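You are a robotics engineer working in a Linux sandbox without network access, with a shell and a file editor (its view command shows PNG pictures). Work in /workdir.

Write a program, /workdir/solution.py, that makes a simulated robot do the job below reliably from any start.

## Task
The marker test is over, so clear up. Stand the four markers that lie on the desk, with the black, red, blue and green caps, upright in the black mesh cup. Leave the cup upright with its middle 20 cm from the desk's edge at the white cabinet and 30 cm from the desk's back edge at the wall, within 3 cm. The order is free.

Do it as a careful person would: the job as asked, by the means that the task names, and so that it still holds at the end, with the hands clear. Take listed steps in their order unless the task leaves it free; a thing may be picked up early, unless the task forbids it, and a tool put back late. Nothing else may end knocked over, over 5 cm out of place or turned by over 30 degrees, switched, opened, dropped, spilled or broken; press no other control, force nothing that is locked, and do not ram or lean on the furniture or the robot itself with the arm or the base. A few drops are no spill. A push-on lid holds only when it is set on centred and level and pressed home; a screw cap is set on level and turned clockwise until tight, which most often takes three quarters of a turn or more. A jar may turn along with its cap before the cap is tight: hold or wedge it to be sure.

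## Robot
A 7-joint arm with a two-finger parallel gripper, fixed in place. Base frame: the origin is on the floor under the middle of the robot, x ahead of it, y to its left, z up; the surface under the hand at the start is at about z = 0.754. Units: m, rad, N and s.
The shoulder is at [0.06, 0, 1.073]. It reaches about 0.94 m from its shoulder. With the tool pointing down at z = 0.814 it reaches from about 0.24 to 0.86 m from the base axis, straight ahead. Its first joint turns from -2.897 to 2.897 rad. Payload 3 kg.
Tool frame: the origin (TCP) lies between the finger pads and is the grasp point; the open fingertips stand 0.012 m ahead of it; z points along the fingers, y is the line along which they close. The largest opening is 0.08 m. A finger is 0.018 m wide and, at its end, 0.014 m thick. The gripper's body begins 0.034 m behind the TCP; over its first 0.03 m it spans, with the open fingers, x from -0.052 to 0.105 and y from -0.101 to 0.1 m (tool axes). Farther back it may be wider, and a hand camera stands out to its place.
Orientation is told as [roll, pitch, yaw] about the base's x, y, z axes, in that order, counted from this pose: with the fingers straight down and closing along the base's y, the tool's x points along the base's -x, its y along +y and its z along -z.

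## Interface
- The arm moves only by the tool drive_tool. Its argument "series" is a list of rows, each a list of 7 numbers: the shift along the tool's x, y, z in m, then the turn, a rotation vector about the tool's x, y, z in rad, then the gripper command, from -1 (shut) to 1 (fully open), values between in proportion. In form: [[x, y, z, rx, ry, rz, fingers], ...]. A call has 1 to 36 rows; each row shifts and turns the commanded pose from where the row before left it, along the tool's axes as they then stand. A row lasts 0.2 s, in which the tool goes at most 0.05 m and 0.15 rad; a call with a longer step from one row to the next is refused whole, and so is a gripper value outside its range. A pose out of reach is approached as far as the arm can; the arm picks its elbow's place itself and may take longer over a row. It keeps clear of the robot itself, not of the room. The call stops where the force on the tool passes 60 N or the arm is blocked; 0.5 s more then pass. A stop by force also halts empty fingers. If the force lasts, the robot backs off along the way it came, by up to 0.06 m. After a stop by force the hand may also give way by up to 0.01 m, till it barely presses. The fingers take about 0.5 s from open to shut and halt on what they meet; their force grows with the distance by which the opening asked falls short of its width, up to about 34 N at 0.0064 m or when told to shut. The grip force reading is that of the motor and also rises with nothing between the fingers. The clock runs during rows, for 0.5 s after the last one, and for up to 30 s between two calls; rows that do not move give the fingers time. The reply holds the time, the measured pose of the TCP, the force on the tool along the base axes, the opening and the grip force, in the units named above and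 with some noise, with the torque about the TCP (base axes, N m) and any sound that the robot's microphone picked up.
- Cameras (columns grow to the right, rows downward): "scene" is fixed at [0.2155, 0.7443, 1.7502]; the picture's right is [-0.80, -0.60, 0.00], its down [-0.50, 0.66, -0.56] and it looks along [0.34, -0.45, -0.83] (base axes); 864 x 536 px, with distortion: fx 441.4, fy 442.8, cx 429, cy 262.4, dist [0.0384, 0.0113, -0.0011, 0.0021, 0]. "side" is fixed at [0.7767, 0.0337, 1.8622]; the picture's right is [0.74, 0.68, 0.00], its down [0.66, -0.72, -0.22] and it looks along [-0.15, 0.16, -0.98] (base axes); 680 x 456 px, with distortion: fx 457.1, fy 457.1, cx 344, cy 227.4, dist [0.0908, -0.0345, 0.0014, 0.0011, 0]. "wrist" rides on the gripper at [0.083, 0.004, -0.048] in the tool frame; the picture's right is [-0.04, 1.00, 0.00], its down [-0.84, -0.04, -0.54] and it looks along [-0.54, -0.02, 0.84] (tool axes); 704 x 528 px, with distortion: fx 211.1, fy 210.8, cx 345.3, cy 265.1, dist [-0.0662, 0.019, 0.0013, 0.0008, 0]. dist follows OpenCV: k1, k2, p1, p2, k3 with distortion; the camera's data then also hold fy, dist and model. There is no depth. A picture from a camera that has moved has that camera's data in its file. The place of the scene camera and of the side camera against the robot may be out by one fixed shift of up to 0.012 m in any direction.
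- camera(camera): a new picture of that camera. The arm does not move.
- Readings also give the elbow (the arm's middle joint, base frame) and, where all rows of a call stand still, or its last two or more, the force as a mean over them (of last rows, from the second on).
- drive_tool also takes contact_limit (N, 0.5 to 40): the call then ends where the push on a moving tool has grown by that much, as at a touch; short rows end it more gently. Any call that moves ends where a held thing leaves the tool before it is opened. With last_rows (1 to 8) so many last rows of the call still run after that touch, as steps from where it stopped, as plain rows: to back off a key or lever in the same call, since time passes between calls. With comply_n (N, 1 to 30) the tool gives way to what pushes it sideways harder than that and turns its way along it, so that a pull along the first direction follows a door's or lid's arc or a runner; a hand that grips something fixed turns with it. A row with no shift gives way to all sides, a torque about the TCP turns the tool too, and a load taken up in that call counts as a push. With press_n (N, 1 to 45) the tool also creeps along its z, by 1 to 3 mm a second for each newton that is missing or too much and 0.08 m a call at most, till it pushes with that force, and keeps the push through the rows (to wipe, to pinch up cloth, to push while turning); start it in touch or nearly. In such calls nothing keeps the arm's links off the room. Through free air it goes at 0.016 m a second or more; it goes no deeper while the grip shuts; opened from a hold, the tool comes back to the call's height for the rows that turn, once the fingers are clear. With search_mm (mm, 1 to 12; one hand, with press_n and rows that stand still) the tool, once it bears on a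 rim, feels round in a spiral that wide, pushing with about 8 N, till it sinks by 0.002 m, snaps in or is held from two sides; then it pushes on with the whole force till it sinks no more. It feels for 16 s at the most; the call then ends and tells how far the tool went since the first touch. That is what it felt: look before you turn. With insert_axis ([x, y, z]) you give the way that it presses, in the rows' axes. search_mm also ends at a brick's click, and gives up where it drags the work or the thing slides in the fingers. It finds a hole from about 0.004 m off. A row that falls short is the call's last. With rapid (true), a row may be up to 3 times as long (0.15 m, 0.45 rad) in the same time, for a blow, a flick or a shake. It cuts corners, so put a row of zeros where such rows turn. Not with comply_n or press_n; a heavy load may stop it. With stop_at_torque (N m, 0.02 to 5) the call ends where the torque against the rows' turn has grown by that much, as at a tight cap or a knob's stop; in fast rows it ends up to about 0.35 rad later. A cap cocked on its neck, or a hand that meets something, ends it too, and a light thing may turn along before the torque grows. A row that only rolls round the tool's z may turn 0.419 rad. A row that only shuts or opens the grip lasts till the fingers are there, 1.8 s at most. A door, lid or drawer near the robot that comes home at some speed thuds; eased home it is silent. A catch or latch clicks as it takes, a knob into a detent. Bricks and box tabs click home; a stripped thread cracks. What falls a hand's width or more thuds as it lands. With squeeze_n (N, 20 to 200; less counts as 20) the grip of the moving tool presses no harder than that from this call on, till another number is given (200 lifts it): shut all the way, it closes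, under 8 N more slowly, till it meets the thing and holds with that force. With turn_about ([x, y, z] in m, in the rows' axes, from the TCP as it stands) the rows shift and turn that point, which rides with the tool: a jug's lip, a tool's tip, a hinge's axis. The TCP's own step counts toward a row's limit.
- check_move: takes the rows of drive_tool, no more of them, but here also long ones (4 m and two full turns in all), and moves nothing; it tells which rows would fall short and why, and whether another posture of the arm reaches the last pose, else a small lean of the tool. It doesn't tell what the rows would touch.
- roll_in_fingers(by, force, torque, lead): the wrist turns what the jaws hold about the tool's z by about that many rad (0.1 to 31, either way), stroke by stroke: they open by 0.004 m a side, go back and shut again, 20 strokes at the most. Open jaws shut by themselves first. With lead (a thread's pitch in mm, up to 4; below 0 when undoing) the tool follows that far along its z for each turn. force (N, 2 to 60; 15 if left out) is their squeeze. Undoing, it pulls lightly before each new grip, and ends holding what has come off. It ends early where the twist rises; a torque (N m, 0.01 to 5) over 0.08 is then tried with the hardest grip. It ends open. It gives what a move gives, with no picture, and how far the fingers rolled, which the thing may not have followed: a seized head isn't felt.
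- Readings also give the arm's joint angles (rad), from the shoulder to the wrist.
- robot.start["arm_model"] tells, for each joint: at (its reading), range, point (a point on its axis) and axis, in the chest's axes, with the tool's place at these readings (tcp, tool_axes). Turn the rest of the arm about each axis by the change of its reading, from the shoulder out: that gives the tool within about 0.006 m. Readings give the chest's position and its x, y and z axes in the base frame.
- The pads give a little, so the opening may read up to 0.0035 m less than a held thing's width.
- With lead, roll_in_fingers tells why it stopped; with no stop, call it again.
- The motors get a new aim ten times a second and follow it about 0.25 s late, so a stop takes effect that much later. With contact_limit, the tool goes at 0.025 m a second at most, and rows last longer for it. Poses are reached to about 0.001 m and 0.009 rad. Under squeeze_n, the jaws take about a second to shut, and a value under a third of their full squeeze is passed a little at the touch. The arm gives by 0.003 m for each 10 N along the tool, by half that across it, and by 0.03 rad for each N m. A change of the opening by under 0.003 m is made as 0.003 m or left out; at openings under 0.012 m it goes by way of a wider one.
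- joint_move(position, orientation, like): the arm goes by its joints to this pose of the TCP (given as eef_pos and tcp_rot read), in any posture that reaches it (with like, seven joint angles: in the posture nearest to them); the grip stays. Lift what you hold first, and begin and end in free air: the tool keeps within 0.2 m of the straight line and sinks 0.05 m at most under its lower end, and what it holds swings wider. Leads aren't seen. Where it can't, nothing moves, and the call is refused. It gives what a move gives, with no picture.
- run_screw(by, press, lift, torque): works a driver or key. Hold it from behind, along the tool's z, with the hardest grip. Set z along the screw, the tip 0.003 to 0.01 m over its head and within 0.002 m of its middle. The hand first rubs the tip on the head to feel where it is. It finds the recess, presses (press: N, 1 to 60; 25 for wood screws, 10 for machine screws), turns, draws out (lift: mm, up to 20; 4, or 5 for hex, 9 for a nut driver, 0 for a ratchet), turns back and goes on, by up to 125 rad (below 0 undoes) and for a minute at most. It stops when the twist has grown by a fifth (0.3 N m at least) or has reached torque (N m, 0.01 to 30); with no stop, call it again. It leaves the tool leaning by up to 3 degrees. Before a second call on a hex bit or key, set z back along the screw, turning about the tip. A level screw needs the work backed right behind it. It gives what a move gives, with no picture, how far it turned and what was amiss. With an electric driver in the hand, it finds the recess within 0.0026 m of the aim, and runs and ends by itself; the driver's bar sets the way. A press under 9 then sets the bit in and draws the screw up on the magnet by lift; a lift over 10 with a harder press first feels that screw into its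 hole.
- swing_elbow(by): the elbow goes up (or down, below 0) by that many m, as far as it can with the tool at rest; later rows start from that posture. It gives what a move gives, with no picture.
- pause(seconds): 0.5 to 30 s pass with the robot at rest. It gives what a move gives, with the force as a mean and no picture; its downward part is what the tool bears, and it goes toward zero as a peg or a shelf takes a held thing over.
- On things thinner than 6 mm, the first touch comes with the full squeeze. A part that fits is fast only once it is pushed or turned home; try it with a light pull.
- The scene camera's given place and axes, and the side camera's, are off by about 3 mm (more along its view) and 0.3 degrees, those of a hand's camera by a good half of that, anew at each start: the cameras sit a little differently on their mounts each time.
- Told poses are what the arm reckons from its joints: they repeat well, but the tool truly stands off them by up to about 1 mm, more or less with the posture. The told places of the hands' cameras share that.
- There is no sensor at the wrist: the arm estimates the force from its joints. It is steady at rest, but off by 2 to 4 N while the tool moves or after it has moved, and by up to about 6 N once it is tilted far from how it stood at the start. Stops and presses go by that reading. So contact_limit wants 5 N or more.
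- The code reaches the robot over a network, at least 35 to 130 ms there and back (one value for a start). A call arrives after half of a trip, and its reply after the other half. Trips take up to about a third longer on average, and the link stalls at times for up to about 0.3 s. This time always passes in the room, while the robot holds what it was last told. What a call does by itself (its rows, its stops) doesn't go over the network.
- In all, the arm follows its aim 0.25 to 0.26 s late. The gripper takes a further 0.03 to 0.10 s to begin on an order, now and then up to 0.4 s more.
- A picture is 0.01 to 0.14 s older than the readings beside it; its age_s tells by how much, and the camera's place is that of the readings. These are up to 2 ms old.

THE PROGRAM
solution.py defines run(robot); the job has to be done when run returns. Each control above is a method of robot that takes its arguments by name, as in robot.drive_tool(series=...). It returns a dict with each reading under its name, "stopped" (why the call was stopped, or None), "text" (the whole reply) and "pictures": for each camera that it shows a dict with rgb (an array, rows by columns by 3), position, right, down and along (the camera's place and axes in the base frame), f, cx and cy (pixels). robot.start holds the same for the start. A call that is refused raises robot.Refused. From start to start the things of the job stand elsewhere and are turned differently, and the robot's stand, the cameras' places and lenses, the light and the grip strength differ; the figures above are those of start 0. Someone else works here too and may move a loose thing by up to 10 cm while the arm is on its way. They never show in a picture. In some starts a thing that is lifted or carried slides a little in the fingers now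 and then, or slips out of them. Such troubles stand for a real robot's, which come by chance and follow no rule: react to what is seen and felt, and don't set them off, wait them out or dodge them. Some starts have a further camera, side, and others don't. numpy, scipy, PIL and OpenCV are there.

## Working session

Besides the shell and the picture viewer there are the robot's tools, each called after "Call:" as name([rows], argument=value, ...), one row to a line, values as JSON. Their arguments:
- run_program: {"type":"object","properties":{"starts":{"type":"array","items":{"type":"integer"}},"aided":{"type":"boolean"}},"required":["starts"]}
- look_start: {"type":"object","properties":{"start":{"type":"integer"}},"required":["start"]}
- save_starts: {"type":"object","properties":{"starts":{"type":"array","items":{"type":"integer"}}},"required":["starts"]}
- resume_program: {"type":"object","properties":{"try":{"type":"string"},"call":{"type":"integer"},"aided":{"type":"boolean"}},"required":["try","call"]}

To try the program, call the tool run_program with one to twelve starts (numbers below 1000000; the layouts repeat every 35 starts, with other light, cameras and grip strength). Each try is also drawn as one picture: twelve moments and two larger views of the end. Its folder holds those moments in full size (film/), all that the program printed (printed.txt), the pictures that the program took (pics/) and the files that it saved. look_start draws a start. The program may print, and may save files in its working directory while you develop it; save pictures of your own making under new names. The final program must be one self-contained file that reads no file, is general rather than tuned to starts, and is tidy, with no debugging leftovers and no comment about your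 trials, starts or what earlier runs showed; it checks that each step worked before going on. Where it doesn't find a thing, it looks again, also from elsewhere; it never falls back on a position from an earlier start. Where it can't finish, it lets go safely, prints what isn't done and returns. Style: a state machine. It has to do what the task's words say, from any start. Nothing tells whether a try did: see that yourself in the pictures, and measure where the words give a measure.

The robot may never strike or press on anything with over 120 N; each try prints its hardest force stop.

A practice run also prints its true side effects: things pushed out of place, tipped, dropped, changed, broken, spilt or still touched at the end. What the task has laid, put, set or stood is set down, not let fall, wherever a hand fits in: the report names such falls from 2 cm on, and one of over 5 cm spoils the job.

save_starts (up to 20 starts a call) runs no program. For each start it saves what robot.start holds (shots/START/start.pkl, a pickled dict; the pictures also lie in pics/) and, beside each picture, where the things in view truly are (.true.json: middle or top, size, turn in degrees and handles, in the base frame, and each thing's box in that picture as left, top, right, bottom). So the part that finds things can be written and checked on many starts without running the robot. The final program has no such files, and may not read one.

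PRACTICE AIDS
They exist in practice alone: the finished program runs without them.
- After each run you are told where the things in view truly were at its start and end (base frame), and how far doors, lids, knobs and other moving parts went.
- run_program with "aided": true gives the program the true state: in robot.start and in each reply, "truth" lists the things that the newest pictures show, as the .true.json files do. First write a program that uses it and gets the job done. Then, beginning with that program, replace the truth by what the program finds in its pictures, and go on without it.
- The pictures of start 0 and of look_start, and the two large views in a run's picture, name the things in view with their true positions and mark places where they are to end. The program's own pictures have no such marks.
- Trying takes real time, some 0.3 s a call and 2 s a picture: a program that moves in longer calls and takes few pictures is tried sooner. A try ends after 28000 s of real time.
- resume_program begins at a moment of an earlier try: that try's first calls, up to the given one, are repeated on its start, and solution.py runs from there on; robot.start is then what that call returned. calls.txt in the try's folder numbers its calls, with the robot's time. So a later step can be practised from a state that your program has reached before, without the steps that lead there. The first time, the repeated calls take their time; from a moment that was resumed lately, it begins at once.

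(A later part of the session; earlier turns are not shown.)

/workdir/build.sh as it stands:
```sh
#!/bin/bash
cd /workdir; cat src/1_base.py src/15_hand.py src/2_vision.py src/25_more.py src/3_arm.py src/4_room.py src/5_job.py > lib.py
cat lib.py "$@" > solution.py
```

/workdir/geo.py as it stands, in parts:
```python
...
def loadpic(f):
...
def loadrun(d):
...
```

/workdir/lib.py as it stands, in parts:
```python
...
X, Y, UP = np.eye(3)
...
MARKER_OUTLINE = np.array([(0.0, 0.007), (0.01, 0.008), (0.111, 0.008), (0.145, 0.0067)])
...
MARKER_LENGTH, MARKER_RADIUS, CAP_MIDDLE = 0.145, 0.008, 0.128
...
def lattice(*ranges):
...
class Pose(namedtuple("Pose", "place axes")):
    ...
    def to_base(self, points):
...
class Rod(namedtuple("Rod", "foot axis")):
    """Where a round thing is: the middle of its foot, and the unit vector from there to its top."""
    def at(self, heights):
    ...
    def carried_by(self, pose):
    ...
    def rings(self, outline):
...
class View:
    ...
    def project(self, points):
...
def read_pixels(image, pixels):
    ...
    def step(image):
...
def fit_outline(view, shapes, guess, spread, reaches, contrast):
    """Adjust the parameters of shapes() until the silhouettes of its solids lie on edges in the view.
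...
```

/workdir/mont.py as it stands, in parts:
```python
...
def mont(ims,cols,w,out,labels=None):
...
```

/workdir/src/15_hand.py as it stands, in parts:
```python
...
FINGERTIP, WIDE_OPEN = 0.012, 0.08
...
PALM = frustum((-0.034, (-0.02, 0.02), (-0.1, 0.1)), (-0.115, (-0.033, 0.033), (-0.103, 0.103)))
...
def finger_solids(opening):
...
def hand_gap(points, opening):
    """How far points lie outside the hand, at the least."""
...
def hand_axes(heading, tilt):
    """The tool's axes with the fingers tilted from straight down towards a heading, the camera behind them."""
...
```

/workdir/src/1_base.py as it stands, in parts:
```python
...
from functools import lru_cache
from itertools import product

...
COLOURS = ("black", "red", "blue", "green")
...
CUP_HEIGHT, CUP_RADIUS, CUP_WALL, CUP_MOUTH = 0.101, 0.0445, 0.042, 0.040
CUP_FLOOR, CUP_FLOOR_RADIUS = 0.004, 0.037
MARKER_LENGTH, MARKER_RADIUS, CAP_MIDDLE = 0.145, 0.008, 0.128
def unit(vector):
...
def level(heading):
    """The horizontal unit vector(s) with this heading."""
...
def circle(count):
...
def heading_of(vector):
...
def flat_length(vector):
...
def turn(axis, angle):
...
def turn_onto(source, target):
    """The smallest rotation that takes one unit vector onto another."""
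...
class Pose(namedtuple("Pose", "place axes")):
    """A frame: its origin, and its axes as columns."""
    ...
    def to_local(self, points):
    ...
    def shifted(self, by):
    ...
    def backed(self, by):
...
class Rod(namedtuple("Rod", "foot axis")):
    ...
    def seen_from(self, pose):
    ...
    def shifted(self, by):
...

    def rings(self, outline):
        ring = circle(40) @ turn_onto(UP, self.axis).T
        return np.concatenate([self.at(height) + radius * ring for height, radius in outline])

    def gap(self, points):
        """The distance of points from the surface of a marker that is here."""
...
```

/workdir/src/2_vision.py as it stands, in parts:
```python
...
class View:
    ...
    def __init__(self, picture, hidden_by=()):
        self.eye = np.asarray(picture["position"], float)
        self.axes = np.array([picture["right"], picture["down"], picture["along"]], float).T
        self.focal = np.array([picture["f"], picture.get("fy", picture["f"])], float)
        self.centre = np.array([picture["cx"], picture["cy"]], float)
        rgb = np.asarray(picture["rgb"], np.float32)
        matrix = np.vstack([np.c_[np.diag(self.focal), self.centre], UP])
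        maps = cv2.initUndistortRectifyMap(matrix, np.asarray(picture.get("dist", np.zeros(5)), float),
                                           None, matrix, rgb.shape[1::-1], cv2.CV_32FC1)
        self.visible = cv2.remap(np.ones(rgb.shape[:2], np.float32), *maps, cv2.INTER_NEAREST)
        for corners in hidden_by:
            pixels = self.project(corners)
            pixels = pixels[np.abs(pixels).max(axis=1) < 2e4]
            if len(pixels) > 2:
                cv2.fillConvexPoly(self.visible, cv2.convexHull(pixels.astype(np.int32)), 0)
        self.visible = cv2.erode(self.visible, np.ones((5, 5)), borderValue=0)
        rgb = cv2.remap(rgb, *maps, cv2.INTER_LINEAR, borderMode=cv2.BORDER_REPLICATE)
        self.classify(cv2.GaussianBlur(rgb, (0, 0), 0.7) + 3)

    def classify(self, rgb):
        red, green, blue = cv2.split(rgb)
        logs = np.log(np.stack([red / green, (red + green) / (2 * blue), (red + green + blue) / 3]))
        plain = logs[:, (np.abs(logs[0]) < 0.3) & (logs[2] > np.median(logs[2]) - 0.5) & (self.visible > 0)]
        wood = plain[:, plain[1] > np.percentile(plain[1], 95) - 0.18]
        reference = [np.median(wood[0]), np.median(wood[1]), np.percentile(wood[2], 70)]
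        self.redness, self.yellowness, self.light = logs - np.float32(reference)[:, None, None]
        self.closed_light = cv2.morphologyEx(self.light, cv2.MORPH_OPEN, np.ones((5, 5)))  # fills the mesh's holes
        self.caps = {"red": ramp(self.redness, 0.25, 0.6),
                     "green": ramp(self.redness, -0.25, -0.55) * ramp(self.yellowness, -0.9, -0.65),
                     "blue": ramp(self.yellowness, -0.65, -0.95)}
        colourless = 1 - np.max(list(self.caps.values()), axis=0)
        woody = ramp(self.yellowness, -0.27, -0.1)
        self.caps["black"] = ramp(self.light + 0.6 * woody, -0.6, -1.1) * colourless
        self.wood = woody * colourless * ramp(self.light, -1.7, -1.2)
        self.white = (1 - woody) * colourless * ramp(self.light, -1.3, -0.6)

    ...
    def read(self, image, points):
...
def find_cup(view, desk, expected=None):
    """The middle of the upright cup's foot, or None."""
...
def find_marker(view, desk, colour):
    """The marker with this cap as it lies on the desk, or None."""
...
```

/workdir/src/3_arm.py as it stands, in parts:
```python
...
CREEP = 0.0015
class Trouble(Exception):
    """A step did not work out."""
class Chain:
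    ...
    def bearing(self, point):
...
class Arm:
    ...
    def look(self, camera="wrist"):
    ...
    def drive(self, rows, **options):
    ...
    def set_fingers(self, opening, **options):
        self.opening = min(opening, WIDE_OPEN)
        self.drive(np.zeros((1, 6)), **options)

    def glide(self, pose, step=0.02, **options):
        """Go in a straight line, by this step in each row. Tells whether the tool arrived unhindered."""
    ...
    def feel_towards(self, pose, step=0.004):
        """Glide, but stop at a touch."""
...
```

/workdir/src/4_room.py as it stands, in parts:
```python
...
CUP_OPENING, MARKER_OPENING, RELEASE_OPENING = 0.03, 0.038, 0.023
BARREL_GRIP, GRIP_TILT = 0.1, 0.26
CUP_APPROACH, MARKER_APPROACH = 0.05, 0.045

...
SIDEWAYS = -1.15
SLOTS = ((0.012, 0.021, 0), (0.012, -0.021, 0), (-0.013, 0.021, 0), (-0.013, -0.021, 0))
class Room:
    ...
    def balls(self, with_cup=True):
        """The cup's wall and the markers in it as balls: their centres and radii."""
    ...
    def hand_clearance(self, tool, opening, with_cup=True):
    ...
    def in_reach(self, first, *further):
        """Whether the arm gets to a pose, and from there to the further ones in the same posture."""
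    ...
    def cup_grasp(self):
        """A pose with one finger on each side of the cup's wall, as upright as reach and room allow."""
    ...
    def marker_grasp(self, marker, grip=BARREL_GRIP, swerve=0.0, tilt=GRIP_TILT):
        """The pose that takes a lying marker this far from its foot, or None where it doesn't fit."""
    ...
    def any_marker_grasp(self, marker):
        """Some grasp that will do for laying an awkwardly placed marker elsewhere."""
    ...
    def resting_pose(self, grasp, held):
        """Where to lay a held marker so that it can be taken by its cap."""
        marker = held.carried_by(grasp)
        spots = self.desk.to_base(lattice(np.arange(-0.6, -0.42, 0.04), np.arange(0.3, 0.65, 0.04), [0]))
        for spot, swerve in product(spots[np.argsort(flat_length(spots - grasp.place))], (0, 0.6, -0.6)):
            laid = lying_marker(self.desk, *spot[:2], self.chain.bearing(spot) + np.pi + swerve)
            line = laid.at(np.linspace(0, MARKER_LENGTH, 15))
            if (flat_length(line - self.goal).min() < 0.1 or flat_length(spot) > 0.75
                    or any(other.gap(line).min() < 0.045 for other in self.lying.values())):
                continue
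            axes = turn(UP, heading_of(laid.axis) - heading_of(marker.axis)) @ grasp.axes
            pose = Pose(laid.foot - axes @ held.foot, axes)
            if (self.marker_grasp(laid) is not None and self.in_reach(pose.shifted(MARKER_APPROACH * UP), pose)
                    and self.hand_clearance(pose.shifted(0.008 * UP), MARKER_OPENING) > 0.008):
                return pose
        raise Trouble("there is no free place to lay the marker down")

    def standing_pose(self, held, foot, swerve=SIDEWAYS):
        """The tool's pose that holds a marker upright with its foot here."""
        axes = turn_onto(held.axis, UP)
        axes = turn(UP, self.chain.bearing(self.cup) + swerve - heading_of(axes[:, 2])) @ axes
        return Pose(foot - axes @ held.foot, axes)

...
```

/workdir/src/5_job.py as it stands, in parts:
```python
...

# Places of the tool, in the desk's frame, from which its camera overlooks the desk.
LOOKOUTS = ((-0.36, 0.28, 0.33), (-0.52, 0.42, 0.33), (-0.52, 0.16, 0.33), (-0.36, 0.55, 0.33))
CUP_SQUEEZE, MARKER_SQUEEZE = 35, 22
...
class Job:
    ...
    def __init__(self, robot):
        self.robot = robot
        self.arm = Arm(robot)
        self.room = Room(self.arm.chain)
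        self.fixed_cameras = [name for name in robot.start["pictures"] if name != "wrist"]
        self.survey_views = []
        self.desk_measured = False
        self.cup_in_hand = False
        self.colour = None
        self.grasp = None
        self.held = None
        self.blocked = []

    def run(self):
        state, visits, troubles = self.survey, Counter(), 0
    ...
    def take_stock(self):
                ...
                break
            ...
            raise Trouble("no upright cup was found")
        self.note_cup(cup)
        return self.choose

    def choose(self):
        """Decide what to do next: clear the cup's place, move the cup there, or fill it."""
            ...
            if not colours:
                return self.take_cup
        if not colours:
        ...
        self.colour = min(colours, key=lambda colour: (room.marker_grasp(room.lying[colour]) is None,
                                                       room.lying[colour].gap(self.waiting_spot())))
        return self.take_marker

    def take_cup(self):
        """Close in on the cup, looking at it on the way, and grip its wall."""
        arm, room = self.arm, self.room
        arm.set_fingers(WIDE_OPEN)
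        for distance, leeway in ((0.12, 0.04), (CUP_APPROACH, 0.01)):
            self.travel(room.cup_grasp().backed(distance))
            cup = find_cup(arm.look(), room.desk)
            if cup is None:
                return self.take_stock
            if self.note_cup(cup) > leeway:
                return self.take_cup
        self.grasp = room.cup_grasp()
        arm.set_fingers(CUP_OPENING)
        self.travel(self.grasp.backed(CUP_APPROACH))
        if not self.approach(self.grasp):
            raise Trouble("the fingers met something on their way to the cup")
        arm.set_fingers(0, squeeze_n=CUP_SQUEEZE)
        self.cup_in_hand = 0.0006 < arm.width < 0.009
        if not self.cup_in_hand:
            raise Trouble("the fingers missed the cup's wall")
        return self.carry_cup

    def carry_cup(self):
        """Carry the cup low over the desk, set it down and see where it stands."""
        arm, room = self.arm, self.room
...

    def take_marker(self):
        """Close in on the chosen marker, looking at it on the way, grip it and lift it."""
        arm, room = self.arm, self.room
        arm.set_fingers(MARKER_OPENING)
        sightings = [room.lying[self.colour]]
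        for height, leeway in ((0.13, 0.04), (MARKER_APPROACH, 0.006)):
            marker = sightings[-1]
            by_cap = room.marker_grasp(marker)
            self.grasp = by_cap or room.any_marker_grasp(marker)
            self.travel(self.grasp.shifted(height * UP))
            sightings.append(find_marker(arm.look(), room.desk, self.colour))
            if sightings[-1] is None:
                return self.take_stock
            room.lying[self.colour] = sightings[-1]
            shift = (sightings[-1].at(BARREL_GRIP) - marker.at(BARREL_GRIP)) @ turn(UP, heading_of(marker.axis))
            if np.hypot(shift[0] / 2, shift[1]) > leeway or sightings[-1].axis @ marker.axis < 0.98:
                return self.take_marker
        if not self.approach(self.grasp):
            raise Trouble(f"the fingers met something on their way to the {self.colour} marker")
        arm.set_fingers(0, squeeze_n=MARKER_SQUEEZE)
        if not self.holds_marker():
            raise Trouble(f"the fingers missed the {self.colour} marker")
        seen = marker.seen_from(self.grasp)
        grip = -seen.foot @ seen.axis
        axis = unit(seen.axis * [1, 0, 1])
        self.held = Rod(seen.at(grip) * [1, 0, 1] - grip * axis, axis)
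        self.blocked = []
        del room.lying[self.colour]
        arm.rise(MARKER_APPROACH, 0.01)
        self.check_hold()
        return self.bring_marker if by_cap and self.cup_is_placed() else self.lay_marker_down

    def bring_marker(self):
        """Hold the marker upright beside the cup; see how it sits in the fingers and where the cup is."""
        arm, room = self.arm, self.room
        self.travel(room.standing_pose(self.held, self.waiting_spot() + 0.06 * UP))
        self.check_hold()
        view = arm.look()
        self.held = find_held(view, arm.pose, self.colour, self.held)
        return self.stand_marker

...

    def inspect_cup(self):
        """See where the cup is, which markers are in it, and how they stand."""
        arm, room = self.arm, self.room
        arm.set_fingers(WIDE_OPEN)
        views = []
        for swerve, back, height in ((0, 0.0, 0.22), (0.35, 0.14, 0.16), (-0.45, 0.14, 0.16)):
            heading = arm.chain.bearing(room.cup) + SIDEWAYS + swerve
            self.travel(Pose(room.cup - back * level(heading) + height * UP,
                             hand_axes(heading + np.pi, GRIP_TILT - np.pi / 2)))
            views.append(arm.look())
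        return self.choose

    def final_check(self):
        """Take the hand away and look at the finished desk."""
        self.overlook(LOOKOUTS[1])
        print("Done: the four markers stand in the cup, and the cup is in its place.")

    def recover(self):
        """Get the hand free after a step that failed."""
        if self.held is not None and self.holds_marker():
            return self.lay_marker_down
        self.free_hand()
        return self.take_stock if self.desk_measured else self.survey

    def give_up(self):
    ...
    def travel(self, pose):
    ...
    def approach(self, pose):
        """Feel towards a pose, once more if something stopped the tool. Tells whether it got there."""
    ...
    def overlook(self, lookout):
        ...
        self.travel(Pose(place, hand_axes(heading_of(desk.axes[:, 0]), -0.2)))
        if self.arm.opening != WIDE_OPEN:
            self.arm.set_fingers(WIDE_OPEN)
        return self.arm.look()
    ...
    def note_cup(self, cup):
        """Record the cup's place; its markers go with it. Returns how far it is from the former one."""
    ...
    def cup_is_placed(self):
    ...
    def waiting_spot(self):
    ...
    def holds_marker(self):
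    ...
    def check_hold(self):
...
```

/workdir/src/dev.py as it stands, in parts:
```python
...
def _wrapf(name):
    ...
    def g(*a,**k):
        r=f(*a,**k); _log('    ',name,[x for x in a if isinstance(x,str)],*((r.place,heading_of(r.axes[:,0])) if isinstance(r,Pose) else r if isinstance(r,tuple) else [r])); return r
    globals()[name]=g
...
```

View /workdir/v/a.png

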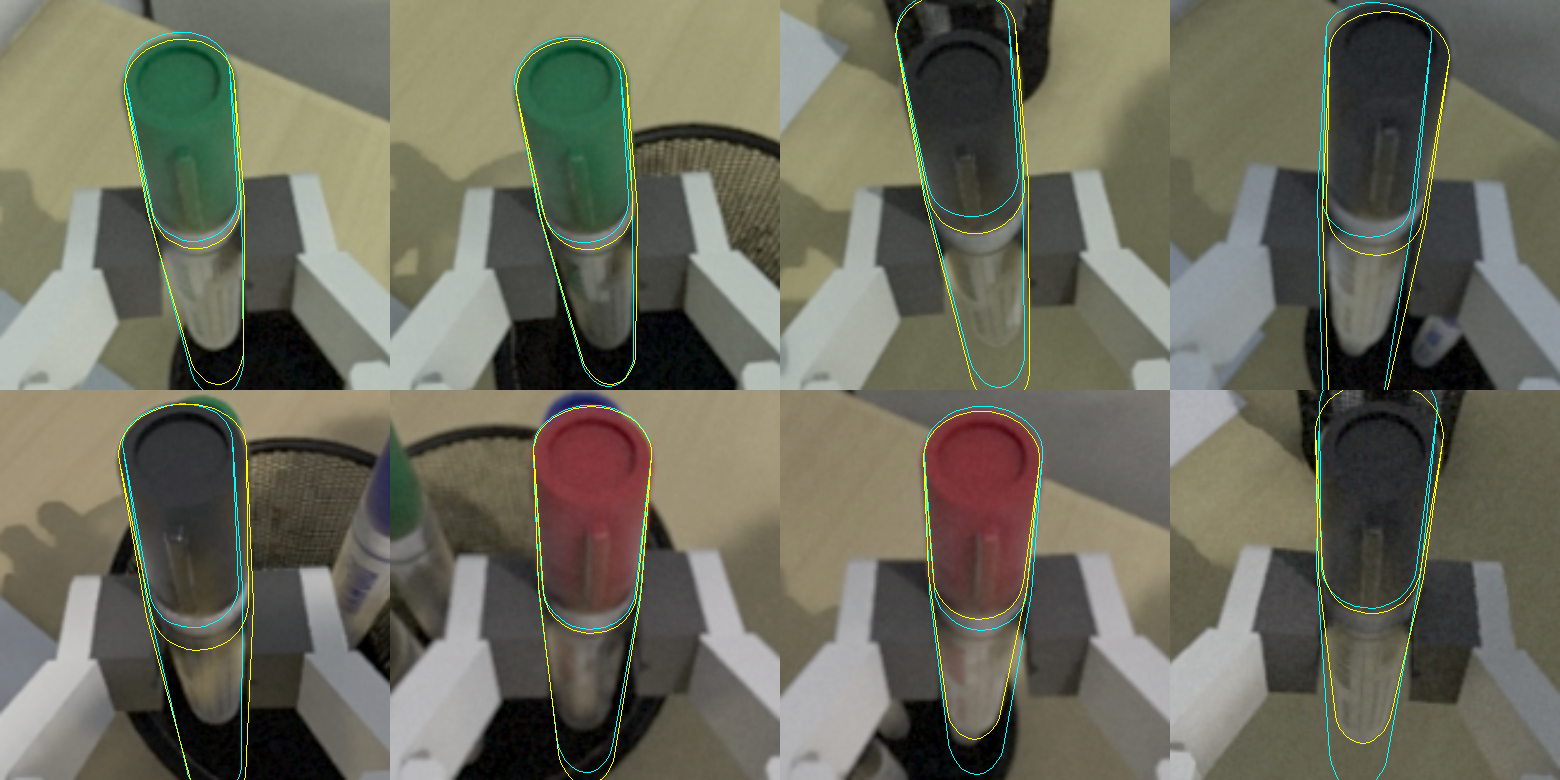

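```bash
cd /workdir && cat > src/25_more.py <<'E'


def any_change(view, step):
    return np.linalg.norm([step(view.redness), step(view.yellowness), 0.6 * step(view.light)], axis=0)


def find_held(view, tool, colour, expected):
    """How a marker sits in the fingers, in the tool's frame, or None.

    The camera looks along it, so its cap's end and its foot show as arcs on opposite sides.
    """
    grip = -expected.foot @ expected.axis

    def marker(changes):
        slide, pivot, deeper, aside = np.split(np.asarray(changes), 4, axis=-1)
        axis = np.cos(pivot) * expected.axis + np.sin(pivot) * np.cross(Y, expected.axis)
        return Rod(expected.at(grip) + deeper * UP + aside * Y - (grip + slide) * axis, axis)

    changes = lattice(np.arange(-0.009, 0.04, 0.003), np.arange(-0.4, 0.4, 0.01), np.arange(-0.003, 0.0041, 0.001),
                      np.arange(-0.003, 0.0031, 0.0015))
    feet, axes = marker(changes)
    angles = np.linspace(-1.5, 1.5, 9)[:, None]
    arcs = np.cos(angles) * np.cross(Y, axes)[:, None] + np.sin(angles) * Y

    def step_across(centres, inner, outer):
        pixels = [view.project(tool.to_base(centres[:, None] + radius * arcs)) for radius in (inner, outer)]
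        return lambda image: (read_pixels(image, pixels[0]) - read_pixels(image, pixels[1])).reshape(-1, 3, 3).mean(2)

    at_top = step_across(feet + MARKER_LENGTH * axes, -0.006, -0.0078)
    top = (at_top(view.caps[colour]) + np.tanh(any_change(view, at_top) / 0.4)).mean(axis=1) / 2
    foot = np.tanh(any_change(view, step_across(feet, 0.0052, 0.0092)) / 0.12) @ [0.25, 0.5, 0.25]
    scores = top + foot - np.abs(changes) @ [6, 0.8, 15, 0]
    if top[np.argmax(scores)] < 0.3:
        return None
    best, confirmed = fit_outline(view, lambda p: [marker(p).carried_by(tool).rings(MARKER_OUTLINE)],
                                  changes[np.argmax(scores)], (0.002, 0.02, 0.001, 0.002), (0.0012, 0.001), any_change)
    LAST[:] = top[np.argmax(scores)], foot[np.argmax(scores)], *best, marker(changes[np.argmax(scores)]), marker(best)
    return marker(best * [1, 1, 1, 0]) if confirmed > 0.4 else None
LAST = []


def find_inside(views, cup, colour, expected):
    return expected
E
./build.sh src/dev.py; time python3 h5.py 008
```

```text
10 | gre | t1/-2: -1.2/-0 d+2.1 (0.99 0.76) | t1/-1: -1.2/+0 d+1.5 (1.00 1.00) | t1/-2: -1.0/+0 d+1.4 (0.99 1.00)
10 | blu | t1/-2: -1.1/-2 d+1.0 (0.96 0.81) | t1/-1: -1.5/+0 d+1.6 (1.00 1.00) | t1/-1: -1.1/-0 d+1.3 (1.00 1.00)
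10 | bla | t0/-4: -0.3/-1 d+0.4 (0.63 0.75) | t0/-4: -0.7/-2 d+0.4 (1.00 1.00) | t0/-3: -0.5/-3 d-0.2 (0.98 1.00)
10 | red | t0/-1: +0.2/-2 d+0.2 (0.96 0.79) | t0/-1: -0.5/+1 d+0.3 (1.00 1.00) | t0/-1: -0.4/+0 d+0.5 (1.00 1.00)
11 | gre | t0/-0: +0.3/-3 d+0.5 (1.00 0.96) | t1/-0: -0.5/+0 d+2.1 (0.99 1.00) | t1/-0: -1.1/-1 d+1.7 (0.99 1.00)
11 | blu | t0/-0: -0.3/-3 d+0.6 (0.98 0.98) | t1/+0: -0.7/-1 d+1.3 (1.00 1.00) | t1/-0: -0.3/-2 d+1.1 (1.00 1.00)
11 | bla | t1/-2: +0.8/-5 d+1.6 (0.74 0.89) | t0/-2: -0.5/-1 d+1.1 (0.95 1.00) | t0/-2: +0.5/-3 d+1.1 (0.99 1.00)
11 | red | t2/-0: +1.8/-3 d+1.4 (1.00 0.97) | t1/-1: -0.8/+0 d+1.3 (0.99 1.00) | t1/-0: +1.2/-0 d+1.9 (1.00 1.00)
13 | gre | t1/-0: +0.1/-3 d-0.9 (1.00 0.93) | t0/-1: -0.3/-0 d-0.3 (1.00 1.00) | t0/-0: -0.1/-0 d-0.5 (0.99 1.00)
13 | blu | t0/-0: -0.6/-2 d-0.5 (0.99 0.93) | t1/-0: -1.6/-1 d+0.9 (0.99 1.00) | t1/+0: -0.9/-2 d+0.2 (0.97 1.00)
13 | bla | t1/-3: +0.6/-7 d+1.6 (0.61 0.93) | t1/-4: -0.1/-4 d+1.3 (0.97 1.00) | t1/-3: -0.2/-2 d+3.0 (0.97 1.00)
13 | red | t3/-1: +2.6/-3 d-0.2 (1.00 0.90) | t2/+0: +1.2/-0 d-0.0 (0.99 1.00) | t3/-0: +2.2/-2 d-0.2 (0.97 0.99)
3 | gre | t0/+2: -0.5/-0 d+2.1 (0.99 0.93) | t0/+2: -0.6/+0 d+2.2 (0.99 1.00) | t0/+2: -0.6/+0 d+1.3 (0.99 1.00)
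3 | blu | t0/+2: -0.6/-0 d+3.1 (1.00 0.95) | t0/+2: -0.7/+0 d+2.3 (1.00 1.00) | t0/+3: -0.5/+0 d+1.7 (1.00 1.00)
3 | bla | t0/+0: -0.0/-9 d-0.4 (0.60 0.90) | t1/+0: -1.3/-2 d+1.8 (0.97 1.00) | t3/+0: -2.4/-3 d+0.5 (0.96 1.00)
3 | red | t1/+3: -0.1/-0 d+3.2 (0.98 0.92) | t0/+2: -0.6/+0 d+2.4 (0.99 1.00) | t0/+2: +0.1/-0 d+3.0 (0.99 1.00)
7 | gre | t0/+4: -0.2/-1 d+1.3 (0.99 0.90) | t0/+5: -0.4/+1 d-0.0 (0.99 1.00) | t0/+4: -0.1/+0 d-0.1 (1.00 1.00)
7 | blu | t0/+4: +0.3/-1 d+1.2 (1.00 0.93) | t0/+5: -0.1/+0 d+1.0 (0.99 1.00) | t0/+5: +0.2/-0 d+0.6 (1.00 1.00)
7 | bla | t1/+0: -1.1/-8 d+1.6 (0.55 0.91) | t2/+2: -1.4/-2 d+1.8 (0.98 1.00) | t2/+2: -1.1/-4 d+1.3 (0.98 1.00)
7 | red | t2/+3: +2.0/-0 d+3.0 (0.97 0.85) | t0/+3: +0.1/-1 d+2.7 (1.00 1.00) | t0/+3: -1.2/-1 d+1.6 (0.98 0.99)
9 | gre | t1/+4: -0.6/-0 d+0.4 (0.97 0.81) | t0/+4: -0.6/+1 d+0.2 (1.00 1.00) | t0/+4: -0.3/+1 d-0.1 (0.97 1.00)
9 | blu | t1/+4: -0.3/-1 d-0.2 (1.00 0.92) | t0/+4: -0.5/+0 d-0.9 (1.00 1.00) | t0/+4: -0.3/+0 d-1.0 (1.00 1.00)
9 | bla | t1/+1: -1.0/-8 d+1.3 (0.60 0.84) | t1/+1: -0.4/-2 d+0.6 (0.98 1.00) | t0/+2: -0.4/-1 d+0.5 (0.95 1.00)
9 | red | t0/+4: -0.5/-0 d+0.5 (0.97 0.91) | t0/+4: -0.6/+1 d-0.1 (0.99 1.00) | t0/+4: -0.1/-0 d-0.9 (0.96 1.00)
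real	0m28.398s
user	0m27.932s
sys	0m0.742s
```

```bash
cd /workdir && python3 - <<'E'
from geo import *; from mont import *
ims=[]
for d in ['008_start7','007_start20','006_start4']:
    M=loadrun('runs/'+d)
    for m in [m for m in M if m['tag']=='inspect_cup:red']+M[-1:]:
        p=loadpic(m['file']); u,v=map(int,project(p,np.array(m['cup'])+[0,0,0.09])); r=int(p['f']*0.5)
        im=cv2.getRectSubPix(p['rgb'],(2*r,2*r),(u,v))[...,::-1]
        ims.append(np.ascontiguousarray((255*(im/255)**0.75).astype(np.uint8)))
mont(ims,4,300,'v/a.png')
E
```

```text
(no output)
```

View /workdir/v/a.png

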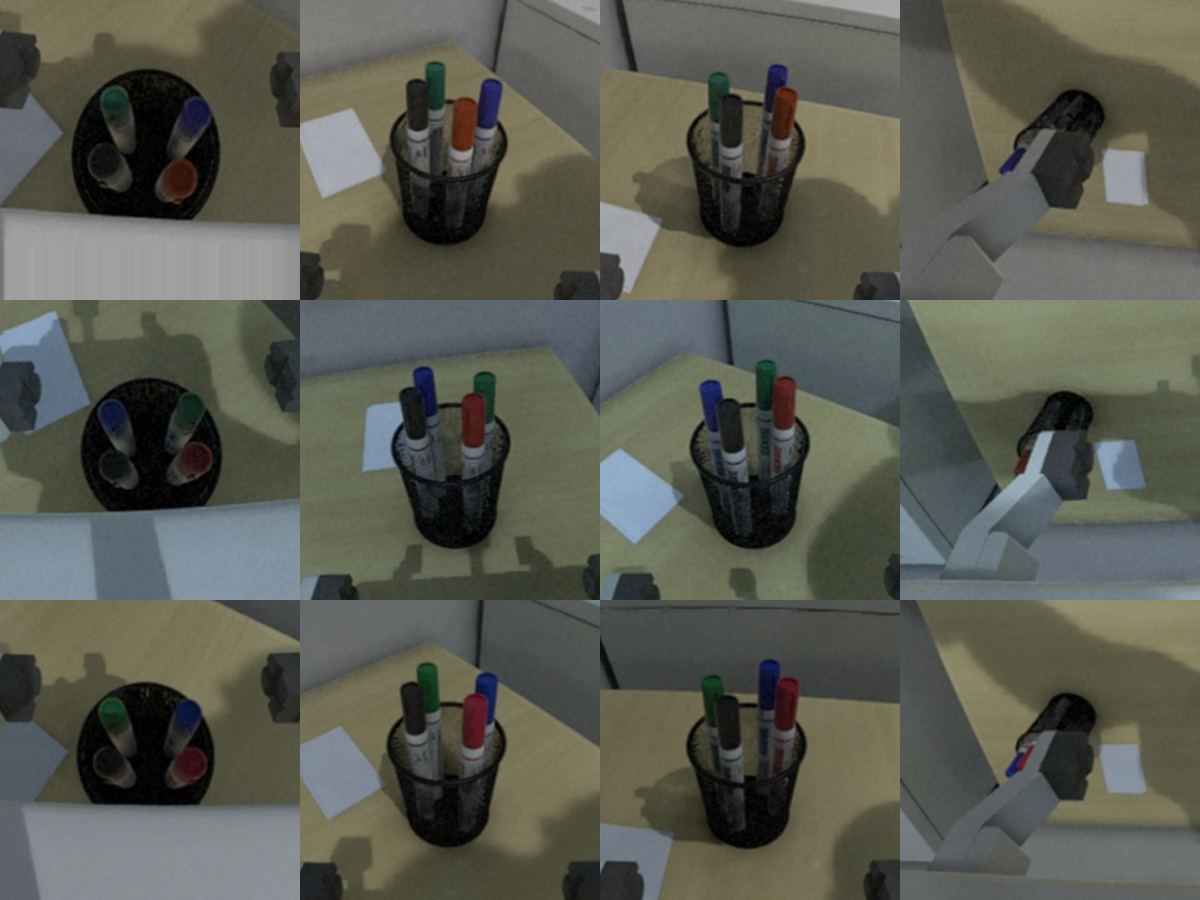

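```bash
cd /workdir && python3 - <<'E'
s=open('src/25_more.py').read()
s=s[:s.index("    LAST[:]")]+'''    return marker(best * [1, 1, 1, 0]) if confirmed > 0.4 else None


def find_inside(views, cup, colour):
    """The marker with this cap as it stands in the cup, freely or against the rim, or None."""
    def floor(spacing):
        steps = np.arange(-0.032, 0.033, spacing)
        spots = lattice(steps, steps, [CUP_FLOOR])
        return cup + spots[flat_length(spots) < 0.033]

    free, props = floor(0.002), cup + 0.032 * circle(72) + CUP_HEIGHT * UP
    leaning = floor(0.004)
    feet = np.vstack([free, np.repeat(leaning, len(props), axis=0)])
    axes = np.vstack([np.tile(UP, (len(free), 1)), unit(props - leaning[:, None]).reshape(-1, 3)])

    def strip(view, image, heights, aside):
        across = aside * unit(np.cross(axes, feet - view.eye))[:, None]
        line = feet[:, None] + heights[:, None] * axes[:, None]
        return (view.read(image, line + across) + view.read(image, line - across)).mean(axis=1) / 2

    def ridge(view, image, heights):
        image = cv2.GaussianBlur(image * view.visible, (0, 0), 1.2)
        return strip(view, image, heights, 0.004) - 0.4 * strip(view, image, heights, 0.011)

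    cap = np.mean([ridge(view, view.caps[colour], np.linspace(0.112, 0.146, 6)) for view in views], axis=0)
    barrel = np.mean([ridge(view, view.white, np.linspace(0.02, 0.1, 9)) for view in views], axis=0)
    best = np.argmax(cap + barrel + 0.08 * (axes[:, 2] == 1))
    LAST[:] = cap[best], barrel[best]
    return Rod(feet[best], axes[best]) if cap[best] > 0.35 and barrel[best] > 0.08 else None
LAST = []
'''
open('src/25_more.py','w').write(s)

s=open('src/2_vision.py').read()
s=s.replace('''        for corners in hidden_by:
            pixels = self.project(corners)
            pixels = pixels[np.abs(pixels).max(axis=1) < 2e4]
            if len(pixels) > 2:
                cv2.fillConvexPoly(self.visible, cv2.convexHull(pixels.astype(np.int32)), 0)
        self.visible = cv2.erode(self.visible, np.ones((5, 5)), borderValue=0)
''','''        self.hide(hidden_by)
''').replace('''    def classify(''','''    def hide(self, solids):
        """Leave out the part of the picture that these convex solids cover."""
        for corners in solids:
            pixels = self.project(corners)
            pixels = pixels[np.abs(pixels).max(axis=1) < 2e4]
            if len(pixels) > 2:
                cv2.fillConvexPoly(self.visible, cv2.convexHull(pixels.astype(np.int32)), 0)
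        self.visible = cv2.erode(self.visible, np.ones((5, 5)), borderValue=0)

    def classify(''')
open('src/2_vision.py','w').write(s)

s=open('src/4_room.py').read()
a=s.index("    def standing_pose(")
s=s[:a]+'''    def standing_pose(self, held, foot, heading):
        """The tool's pose that holds a marker upright over a spot, with the fingers just above the rim."""
        axes = turn_onto(held.axis, UP)
        axes = turn(UP, heading - heading_of(axes[:, 2])) @ axes
        lowest = (np.concatenate(finger_solids(0) + [PALM]) @ axes[2]).min()
        return Pose(np.r_[(foot - axes @ held.foot)[:2], self.cup[2] + CUP_HEIGHT + 0.003 - lowest], axes)

    def place_in_cup(self, held, blocked):
        """A spot of the cup's floor with a free way down for the held marker, and the hand's heading for it."""
        steps = np.arange(-0.027, 0.028, 0.003)
        usual = self.chain.bearing(self.cup) + SIDEWAYS
        offsets = np.vstack([SLOTS, lattice(steps, steps, [0])])
        offsets = offsets[flat_length(offsets) < 0.0285]
        spots = self.cup + offsets @ turn(UP, usual).T
        centres, radii = self.balls()
        shaft = (flat_length(spots[:, None] - centres) - radii - MARKER_RADIUS).min(axis=1)
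        liking = -0.05 * flat_length(offsets - SLOTS[len(self.inside)])
        for spot in blocked:
            liking -= 0.01 * (flat_length(spots - spot) < 0.01)
        high = centres[:, 2] > self.cup[2] + 0.08
        choices = []
        for swerve in (0, 0.25, -0.25, 0.5, -0.5, 1.9, 2.15, 2.4):
            tool = self.standing_pose(held, self.cup, usual + swerve)
            if not self.in_reach(tool.shifted(OVER_CUP * UP), tool):
                continue
            around = centres[high] - (spots - self.cup)[:, None]
            hand = np.min([(hand_gap(tool.to_local(around - lift * UP), RELEASE_OPENING) - radii[high]).min(axis=1)
                           for lift in (0.002, 0.017, 0.032)], axis=0)
            scores = np.minimum(np.minimum(shaft, hand), 0.004) + liking - 0.0015 * abs(swerve)
            choices.append((scores.max(), spots[np.argmax(scores)], usual + swerve))
        if not choices:
            raise Trouble("the cup cannot be reached from the side")
        return max(choices, key=lambda choice: choice[0])[1:]
'''
s=s.replace("CUP_APPROACH, MARKER_APPROACH = 0.05, 0.045","CUP_APPROACH, MARKER_APPROACH, OVER_CUP = 0.05, 0.045, 0.16")
s=s.replace("so that it can be taken by its cap","so that the usual grasp fits")
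open('src/4_room.py','w').write(s)

s=open('src/5_job.py').read()
def swap(s,a,b,new):
    i=s.index("    def "+a+"("); j=s.index("    def "+b+"(")
    return s[:i]+new+"\n"+s[j:]
s=s.replace("        self.blocked = []\n\n    def run","        self.doubted = None\n        self.blocked = []\n\n    def run")
s=s.replace('''        self.note_cup(cup)
        return self.choose

    def choose''','''        self.note_cup(cup)
        return self.choose if len(room.lying) == len(COLOURS) else self.inspect_cup

    def choose''')
s=s.replace("room.lying[colour].gap(self.waiting_spot())","room.lying[colour].gap(room.goal)")
s=swap(s,"take_cup","carry_cup",'''    def take_cup(self):
        """Close in on the cup, looking at it on the way, and grip its wall."""
        arm, room = self.arm, self.room
        arm.set_fingers(WIDE_OPEN)
        self.travel(room.cup_grasp().backed(0.12))
        cup = find_cup(arm.look(), room.desk, room.cup)
        if cup is None:
            return self.take_stock
        if self.note_cup(cup) > 0.04:
            return self.take_cup
        self.grasp = room.cup_grasp()
        self.travel(self.grasp.backed(CUP_APPROACH))
        closer = find_cup(arm.look(), room.desk, cup)
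        if (closer is None or flat_length(closer - cup) > 0.007) and self.first_doubt(cup):
            return self.take_cup
        arm.set_fingers(CUP_OPENING)
        if not self.approach(self.grasp):
            raise Trouble("the fingers met something on their way to the cup")
        arm.set_fingers(0, squeeze_n=CUP_SQUEEZE)
        self.cup_in_hand = 0.0006 < arm.width < 0.009
        if not self.cup_in_hand:
            raise Trouble("the fingers missed the cup's wall")
        return self.carry_cup
''')
s=s.replace("cup = find_cup(arm.look(), room.desk)\n","cup = find_cup(arm.look(), room.desk, room.cup)\n")
s=swap(s,"take_marker","lay_marker_down",'''    def take_marker(self):
        """Close in on the chosen marker, looking at it on the way, grip it and lift it."""
        arm, room = self.arm, self.room
        arm.set_fingers(MARKER_OPENING)
        former = room.lying[self.colour]
        self.travel((room.marker_grasp(former) or room.any_marker_grasp(former)).shifted(0.13 * UP))
        marker = find_marker(arm.look(), room.desk, self.colour)
        if marker is None:
            return self.take_stock
        room.lying[self.colour] = marker
        if marker.distance_to(former) > 0.04:
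            return self.take_marker
        usual = room.marker_grasp(marker)
        self.grasp = usual or room.any_marker_grasp(marker)
        self.travel(self.grasp.shifted(MARKER_APPROACH * UP))
        closer = find_marker(arm.look(), room.desk, self.colour)
        if (closer is None or closer.distance_to(marker) > 0.011) and self.first_doubt(marker.foot):
            room.lying[self.colour] = closer or marker
            return self.take_marker
        if not self.approach(self.grasp):
            raise Trouble(f"the fingers met something on their way to the {self.colour} marker")
        arm.set_fingers(0, squeeze_n=MARKER_SQUEEZE)
        if not self.holds_marker():
            raise Trouble(f"the fingers missed the {self.colour} marker")
        self.held, self.blocked = between_fingers(room.lying.pop(self.colour).seen_from(self.grasp)), []
        arm.rise(MARKER_APPROACH, 0.01)
        self.check_hold()
        return self.lower_marker if usual and self.cup_is_placed() else self.lay_marker_down

    def lower_marker(self):
        """Turn the marker upright over the cup, look at both, and lower it towards a free spot."""
        arm, room = self.arm, self.room
        self.travel(room.standing_pose(self.held, *room.place_in_cup(self.held, self.blocked)).shifted(OVER_CUP * UP))
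        cup = find_cup(self.look_at_held(), room.desk, room.cup)
        if cup is None or self.note_cup(cup) > 0.01:
            raise Trouble("the cup is not where it was")
        self.spot, heading = room.place_in_cup(self.held, self.blocked)
        pose = room.standing_pose(self.held, self.spot, heading)
        self.travel(pose.shifted(OVER_CUP * UP))
        if self.approach(pose.shifted(0.004 * UP)) or self.foot_height() < 0.006:
            return self.release_marker
        self.blocked.append(self.spot)
        arm.glide(pose.shifted(OVER_CUP * UP), 0.01)
        self.check_hold()
        return self.lower_marker

    def release_marker(self):
        """Set the marker straight once more, bring it down to the cup's floor and let go gently."""
        arm, room = self.arm, self.room
        self.look_at_held()
        self.approach(room.standing_pose(self.held, self.spot, heading_of(arm.aim.axes[:, 2])), CREEP)
        arm.set_fingers(arm.width + 0.0035)
        arm.set_fingers(RELEASE_OPENING)
        self.held = None
        room.inside[self.colour] = Rod(self.spot + CUP_FLOOR * UP, UP)
        arm.rise(0.09, 0.006)
        return self.inspect_cup
''')
s=s.replace("        self.doubted = None\n","        self.doubted = None\n        self.spot = None\n")
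s=swap(s,"inspect_cup","recover",'''    def inspect_cup(self):
        """See where the cup is, which markers are in it, and how they stand."""
        arm, room = self.arm, self.room
        arm.set_fingers(WIDE_OPEN)
        views = []
        for pose in room.poses_facing_cup():
            self.travel(pose)
            views.append(arm.look())
        cups = [cup for cup in (find_cup(view, room.desk, room.cup) for view in views) if cup is not None]
        if not cups or np.ptp(cups, axis=0).max() > 0.012:
            return self.take_stock
        room.cup = np.mean(cups, axis=0)
        found = {colour: find_inside(views, room.cup, colour) for colour in COLOURS if colour not in room.lying}
        room.inside = {colour: marker for colour, marker in found.items() if marker is not None}
        return self.choose

    def final_check(self):
        """Take the hand away and make sure that the cup is still in its place."""
        cup = find_cup(self.overlook(LOOKOUTS[0]), self.room.desk, self.room.cup)
        if cup is None or self.note_cup(cup) > 0.012:
            return self.take_stock
        print("Done: the four markers stand in the cup, and the cup is in its place.")
        return None
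''')
s=swap(s,"approach","overlook",'''    def approach(self, pose, step=0.004):
        """Feel towards a pose, until the tool is there or is stopped twice at one place. Tells which."""
        arm, left = self.arm, np.inf
        while not arm.feel_towards(pose, step):
            before, left = left, np.linalg.norm(arm.pose.place - pose.place)
            if left < 0.0025:
                break
            if left > before - 0.002:
                return False
            arm.glide(arm.aim.shifted(0.004 * unit(arm.aim.place - pose.place)))
        return True
''')
s=swap(s,"waiting_spot","holds_marker",'''    def first_doubt(self, place):
        """A close look didn't confirm a place. Tells whether that is new, and so worth another look from afar."""
        former, self.doubted = self.doubted, place
        return former is None or flat_length(place - former) > 0.005

    def look_at_held(self):
        """Measure the marker in the fingers. Returns the view with the marker left out."""
        self.check_hold()
        view = self.arm.look()
        self.held = find_held(view, self.arm.pose, self.colour, self.held) or self.held
        view.hide([self.held.carried_by(self.arm.pose).rings(MARKER_OUTLINE)])
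        return view
''')
open('src/5_job.py','w').write(s)

s=open('src/4_room.py').read()
s=s.replace('''    def standing_pose(''','''    def poses_facing_cup(self):
        """Three poses from which the camera looks into the cup: a steep one and two from the sides."""
        poses = []
        for swerve, back, height in ((0, 0.05, 0.21), (-0.35, 0.14, 0.17), (0.4, 0.14, 0.17)):
            headings = self.chain.bearing(self.cup) + swerve + np.arange(SIDEWAYS, 0, 0.2)
            options = (Pose(self.cup - back * level(heading) + height * UP,
                            hand_axes(heading + np.pi, GRIP_TILT - np.pi / 2)) for heading in headings)
            poses += islice((pose for pose in options
                             if self.hand_clearance(pose, WIDE_OPEN) > 0.015 and self.in_reach(pose)), 1)
        return poses

    def standing_pose(''')
open('src/4_room.py','w').write(s)
s=open('src/1_base.py').read().replace("import product","import islice, product")
s=s.replace('''    def rings(self''','''    def distance_to(self, other):
        ends = np.array([0, MARKER_LENGTH])
        return np.linalg.norm(self.at(ends) - other.at(ends), axis=1).max()

    def rings(self''')
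open('src/1_base.py','w').write(s)
open('src/15_hand.py','a').write('''

def between_fingers(marker):
    """Where a marker ends up once the closing fingers have centred it and turned it along their pads."""
    grip, axis = -marker.foot @ marker.axis, unit(marker.axis * [1, 0, 1])
    return Rod(marker.at(grip) * [1, 0, 1] - grip * axis, axis)
''')
s=open('src/3_arm.py').read()
s=s.replace('''        self.opening = min(opening, WIDE_OPEN)
        self.drive(np.zeros((1, 6)), **options)''','''        if opening != self.opening:
            self.opening = min(opening, WIDE_OPEN)
            self.drive(np.zeros((1, 6)), **options)''')
open('src/3_arm.py','w').write(s)
s=open('src/5_job.py').read().replace('''        if self.arm.opening != WIDE_OPEN:
            self.arm.set_fingers(WIDE_OPEN)''','''        self.arm.set_fingers(WIDE_OPEN)''')
open('src/5_job.py','w').write(s)
s=open('src/dev.py').read().replace("else [r])); return r","else [r]),np.round(LAST,2) if name=='find_inside' and 'LAST' in globals() else ''); return r")
open('src/dev.py','w').write(s)
E
cat > src/hook_topple.py <<'E'
def _hook(j):
    f=j.room.standing_pose; rng=np.random.default_rng(int(j.arm.pose.place[0]*1e4)+int(j.robot.start['pictures']['wrist']['f'])); L={c:(rng.uniform(0,6.3),rng.random()<0.75) for c in COLOURS}
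    g=j.arm.rise
    def rise(by,step=0.02):
        if by==0.09 and L[j.colour][1]:
            g(0.015); h=heading_of(j.arm.aim.axes[:,2]); d=level(h+np.pi/2); d=d*np.sign(d@(j.room.cup-j.spot))*(1 if L[j.colour][0]<4.5 else -0.7)
            j.arm.feel_towards(j.arm.aim.shifted(0.022*d))
        return g(by,step)
    j.arm.rise=rise
E
./build.sh src/dev.py src/hook_topple.py; python3 -c "import lib"
```

```text
(no output)
```

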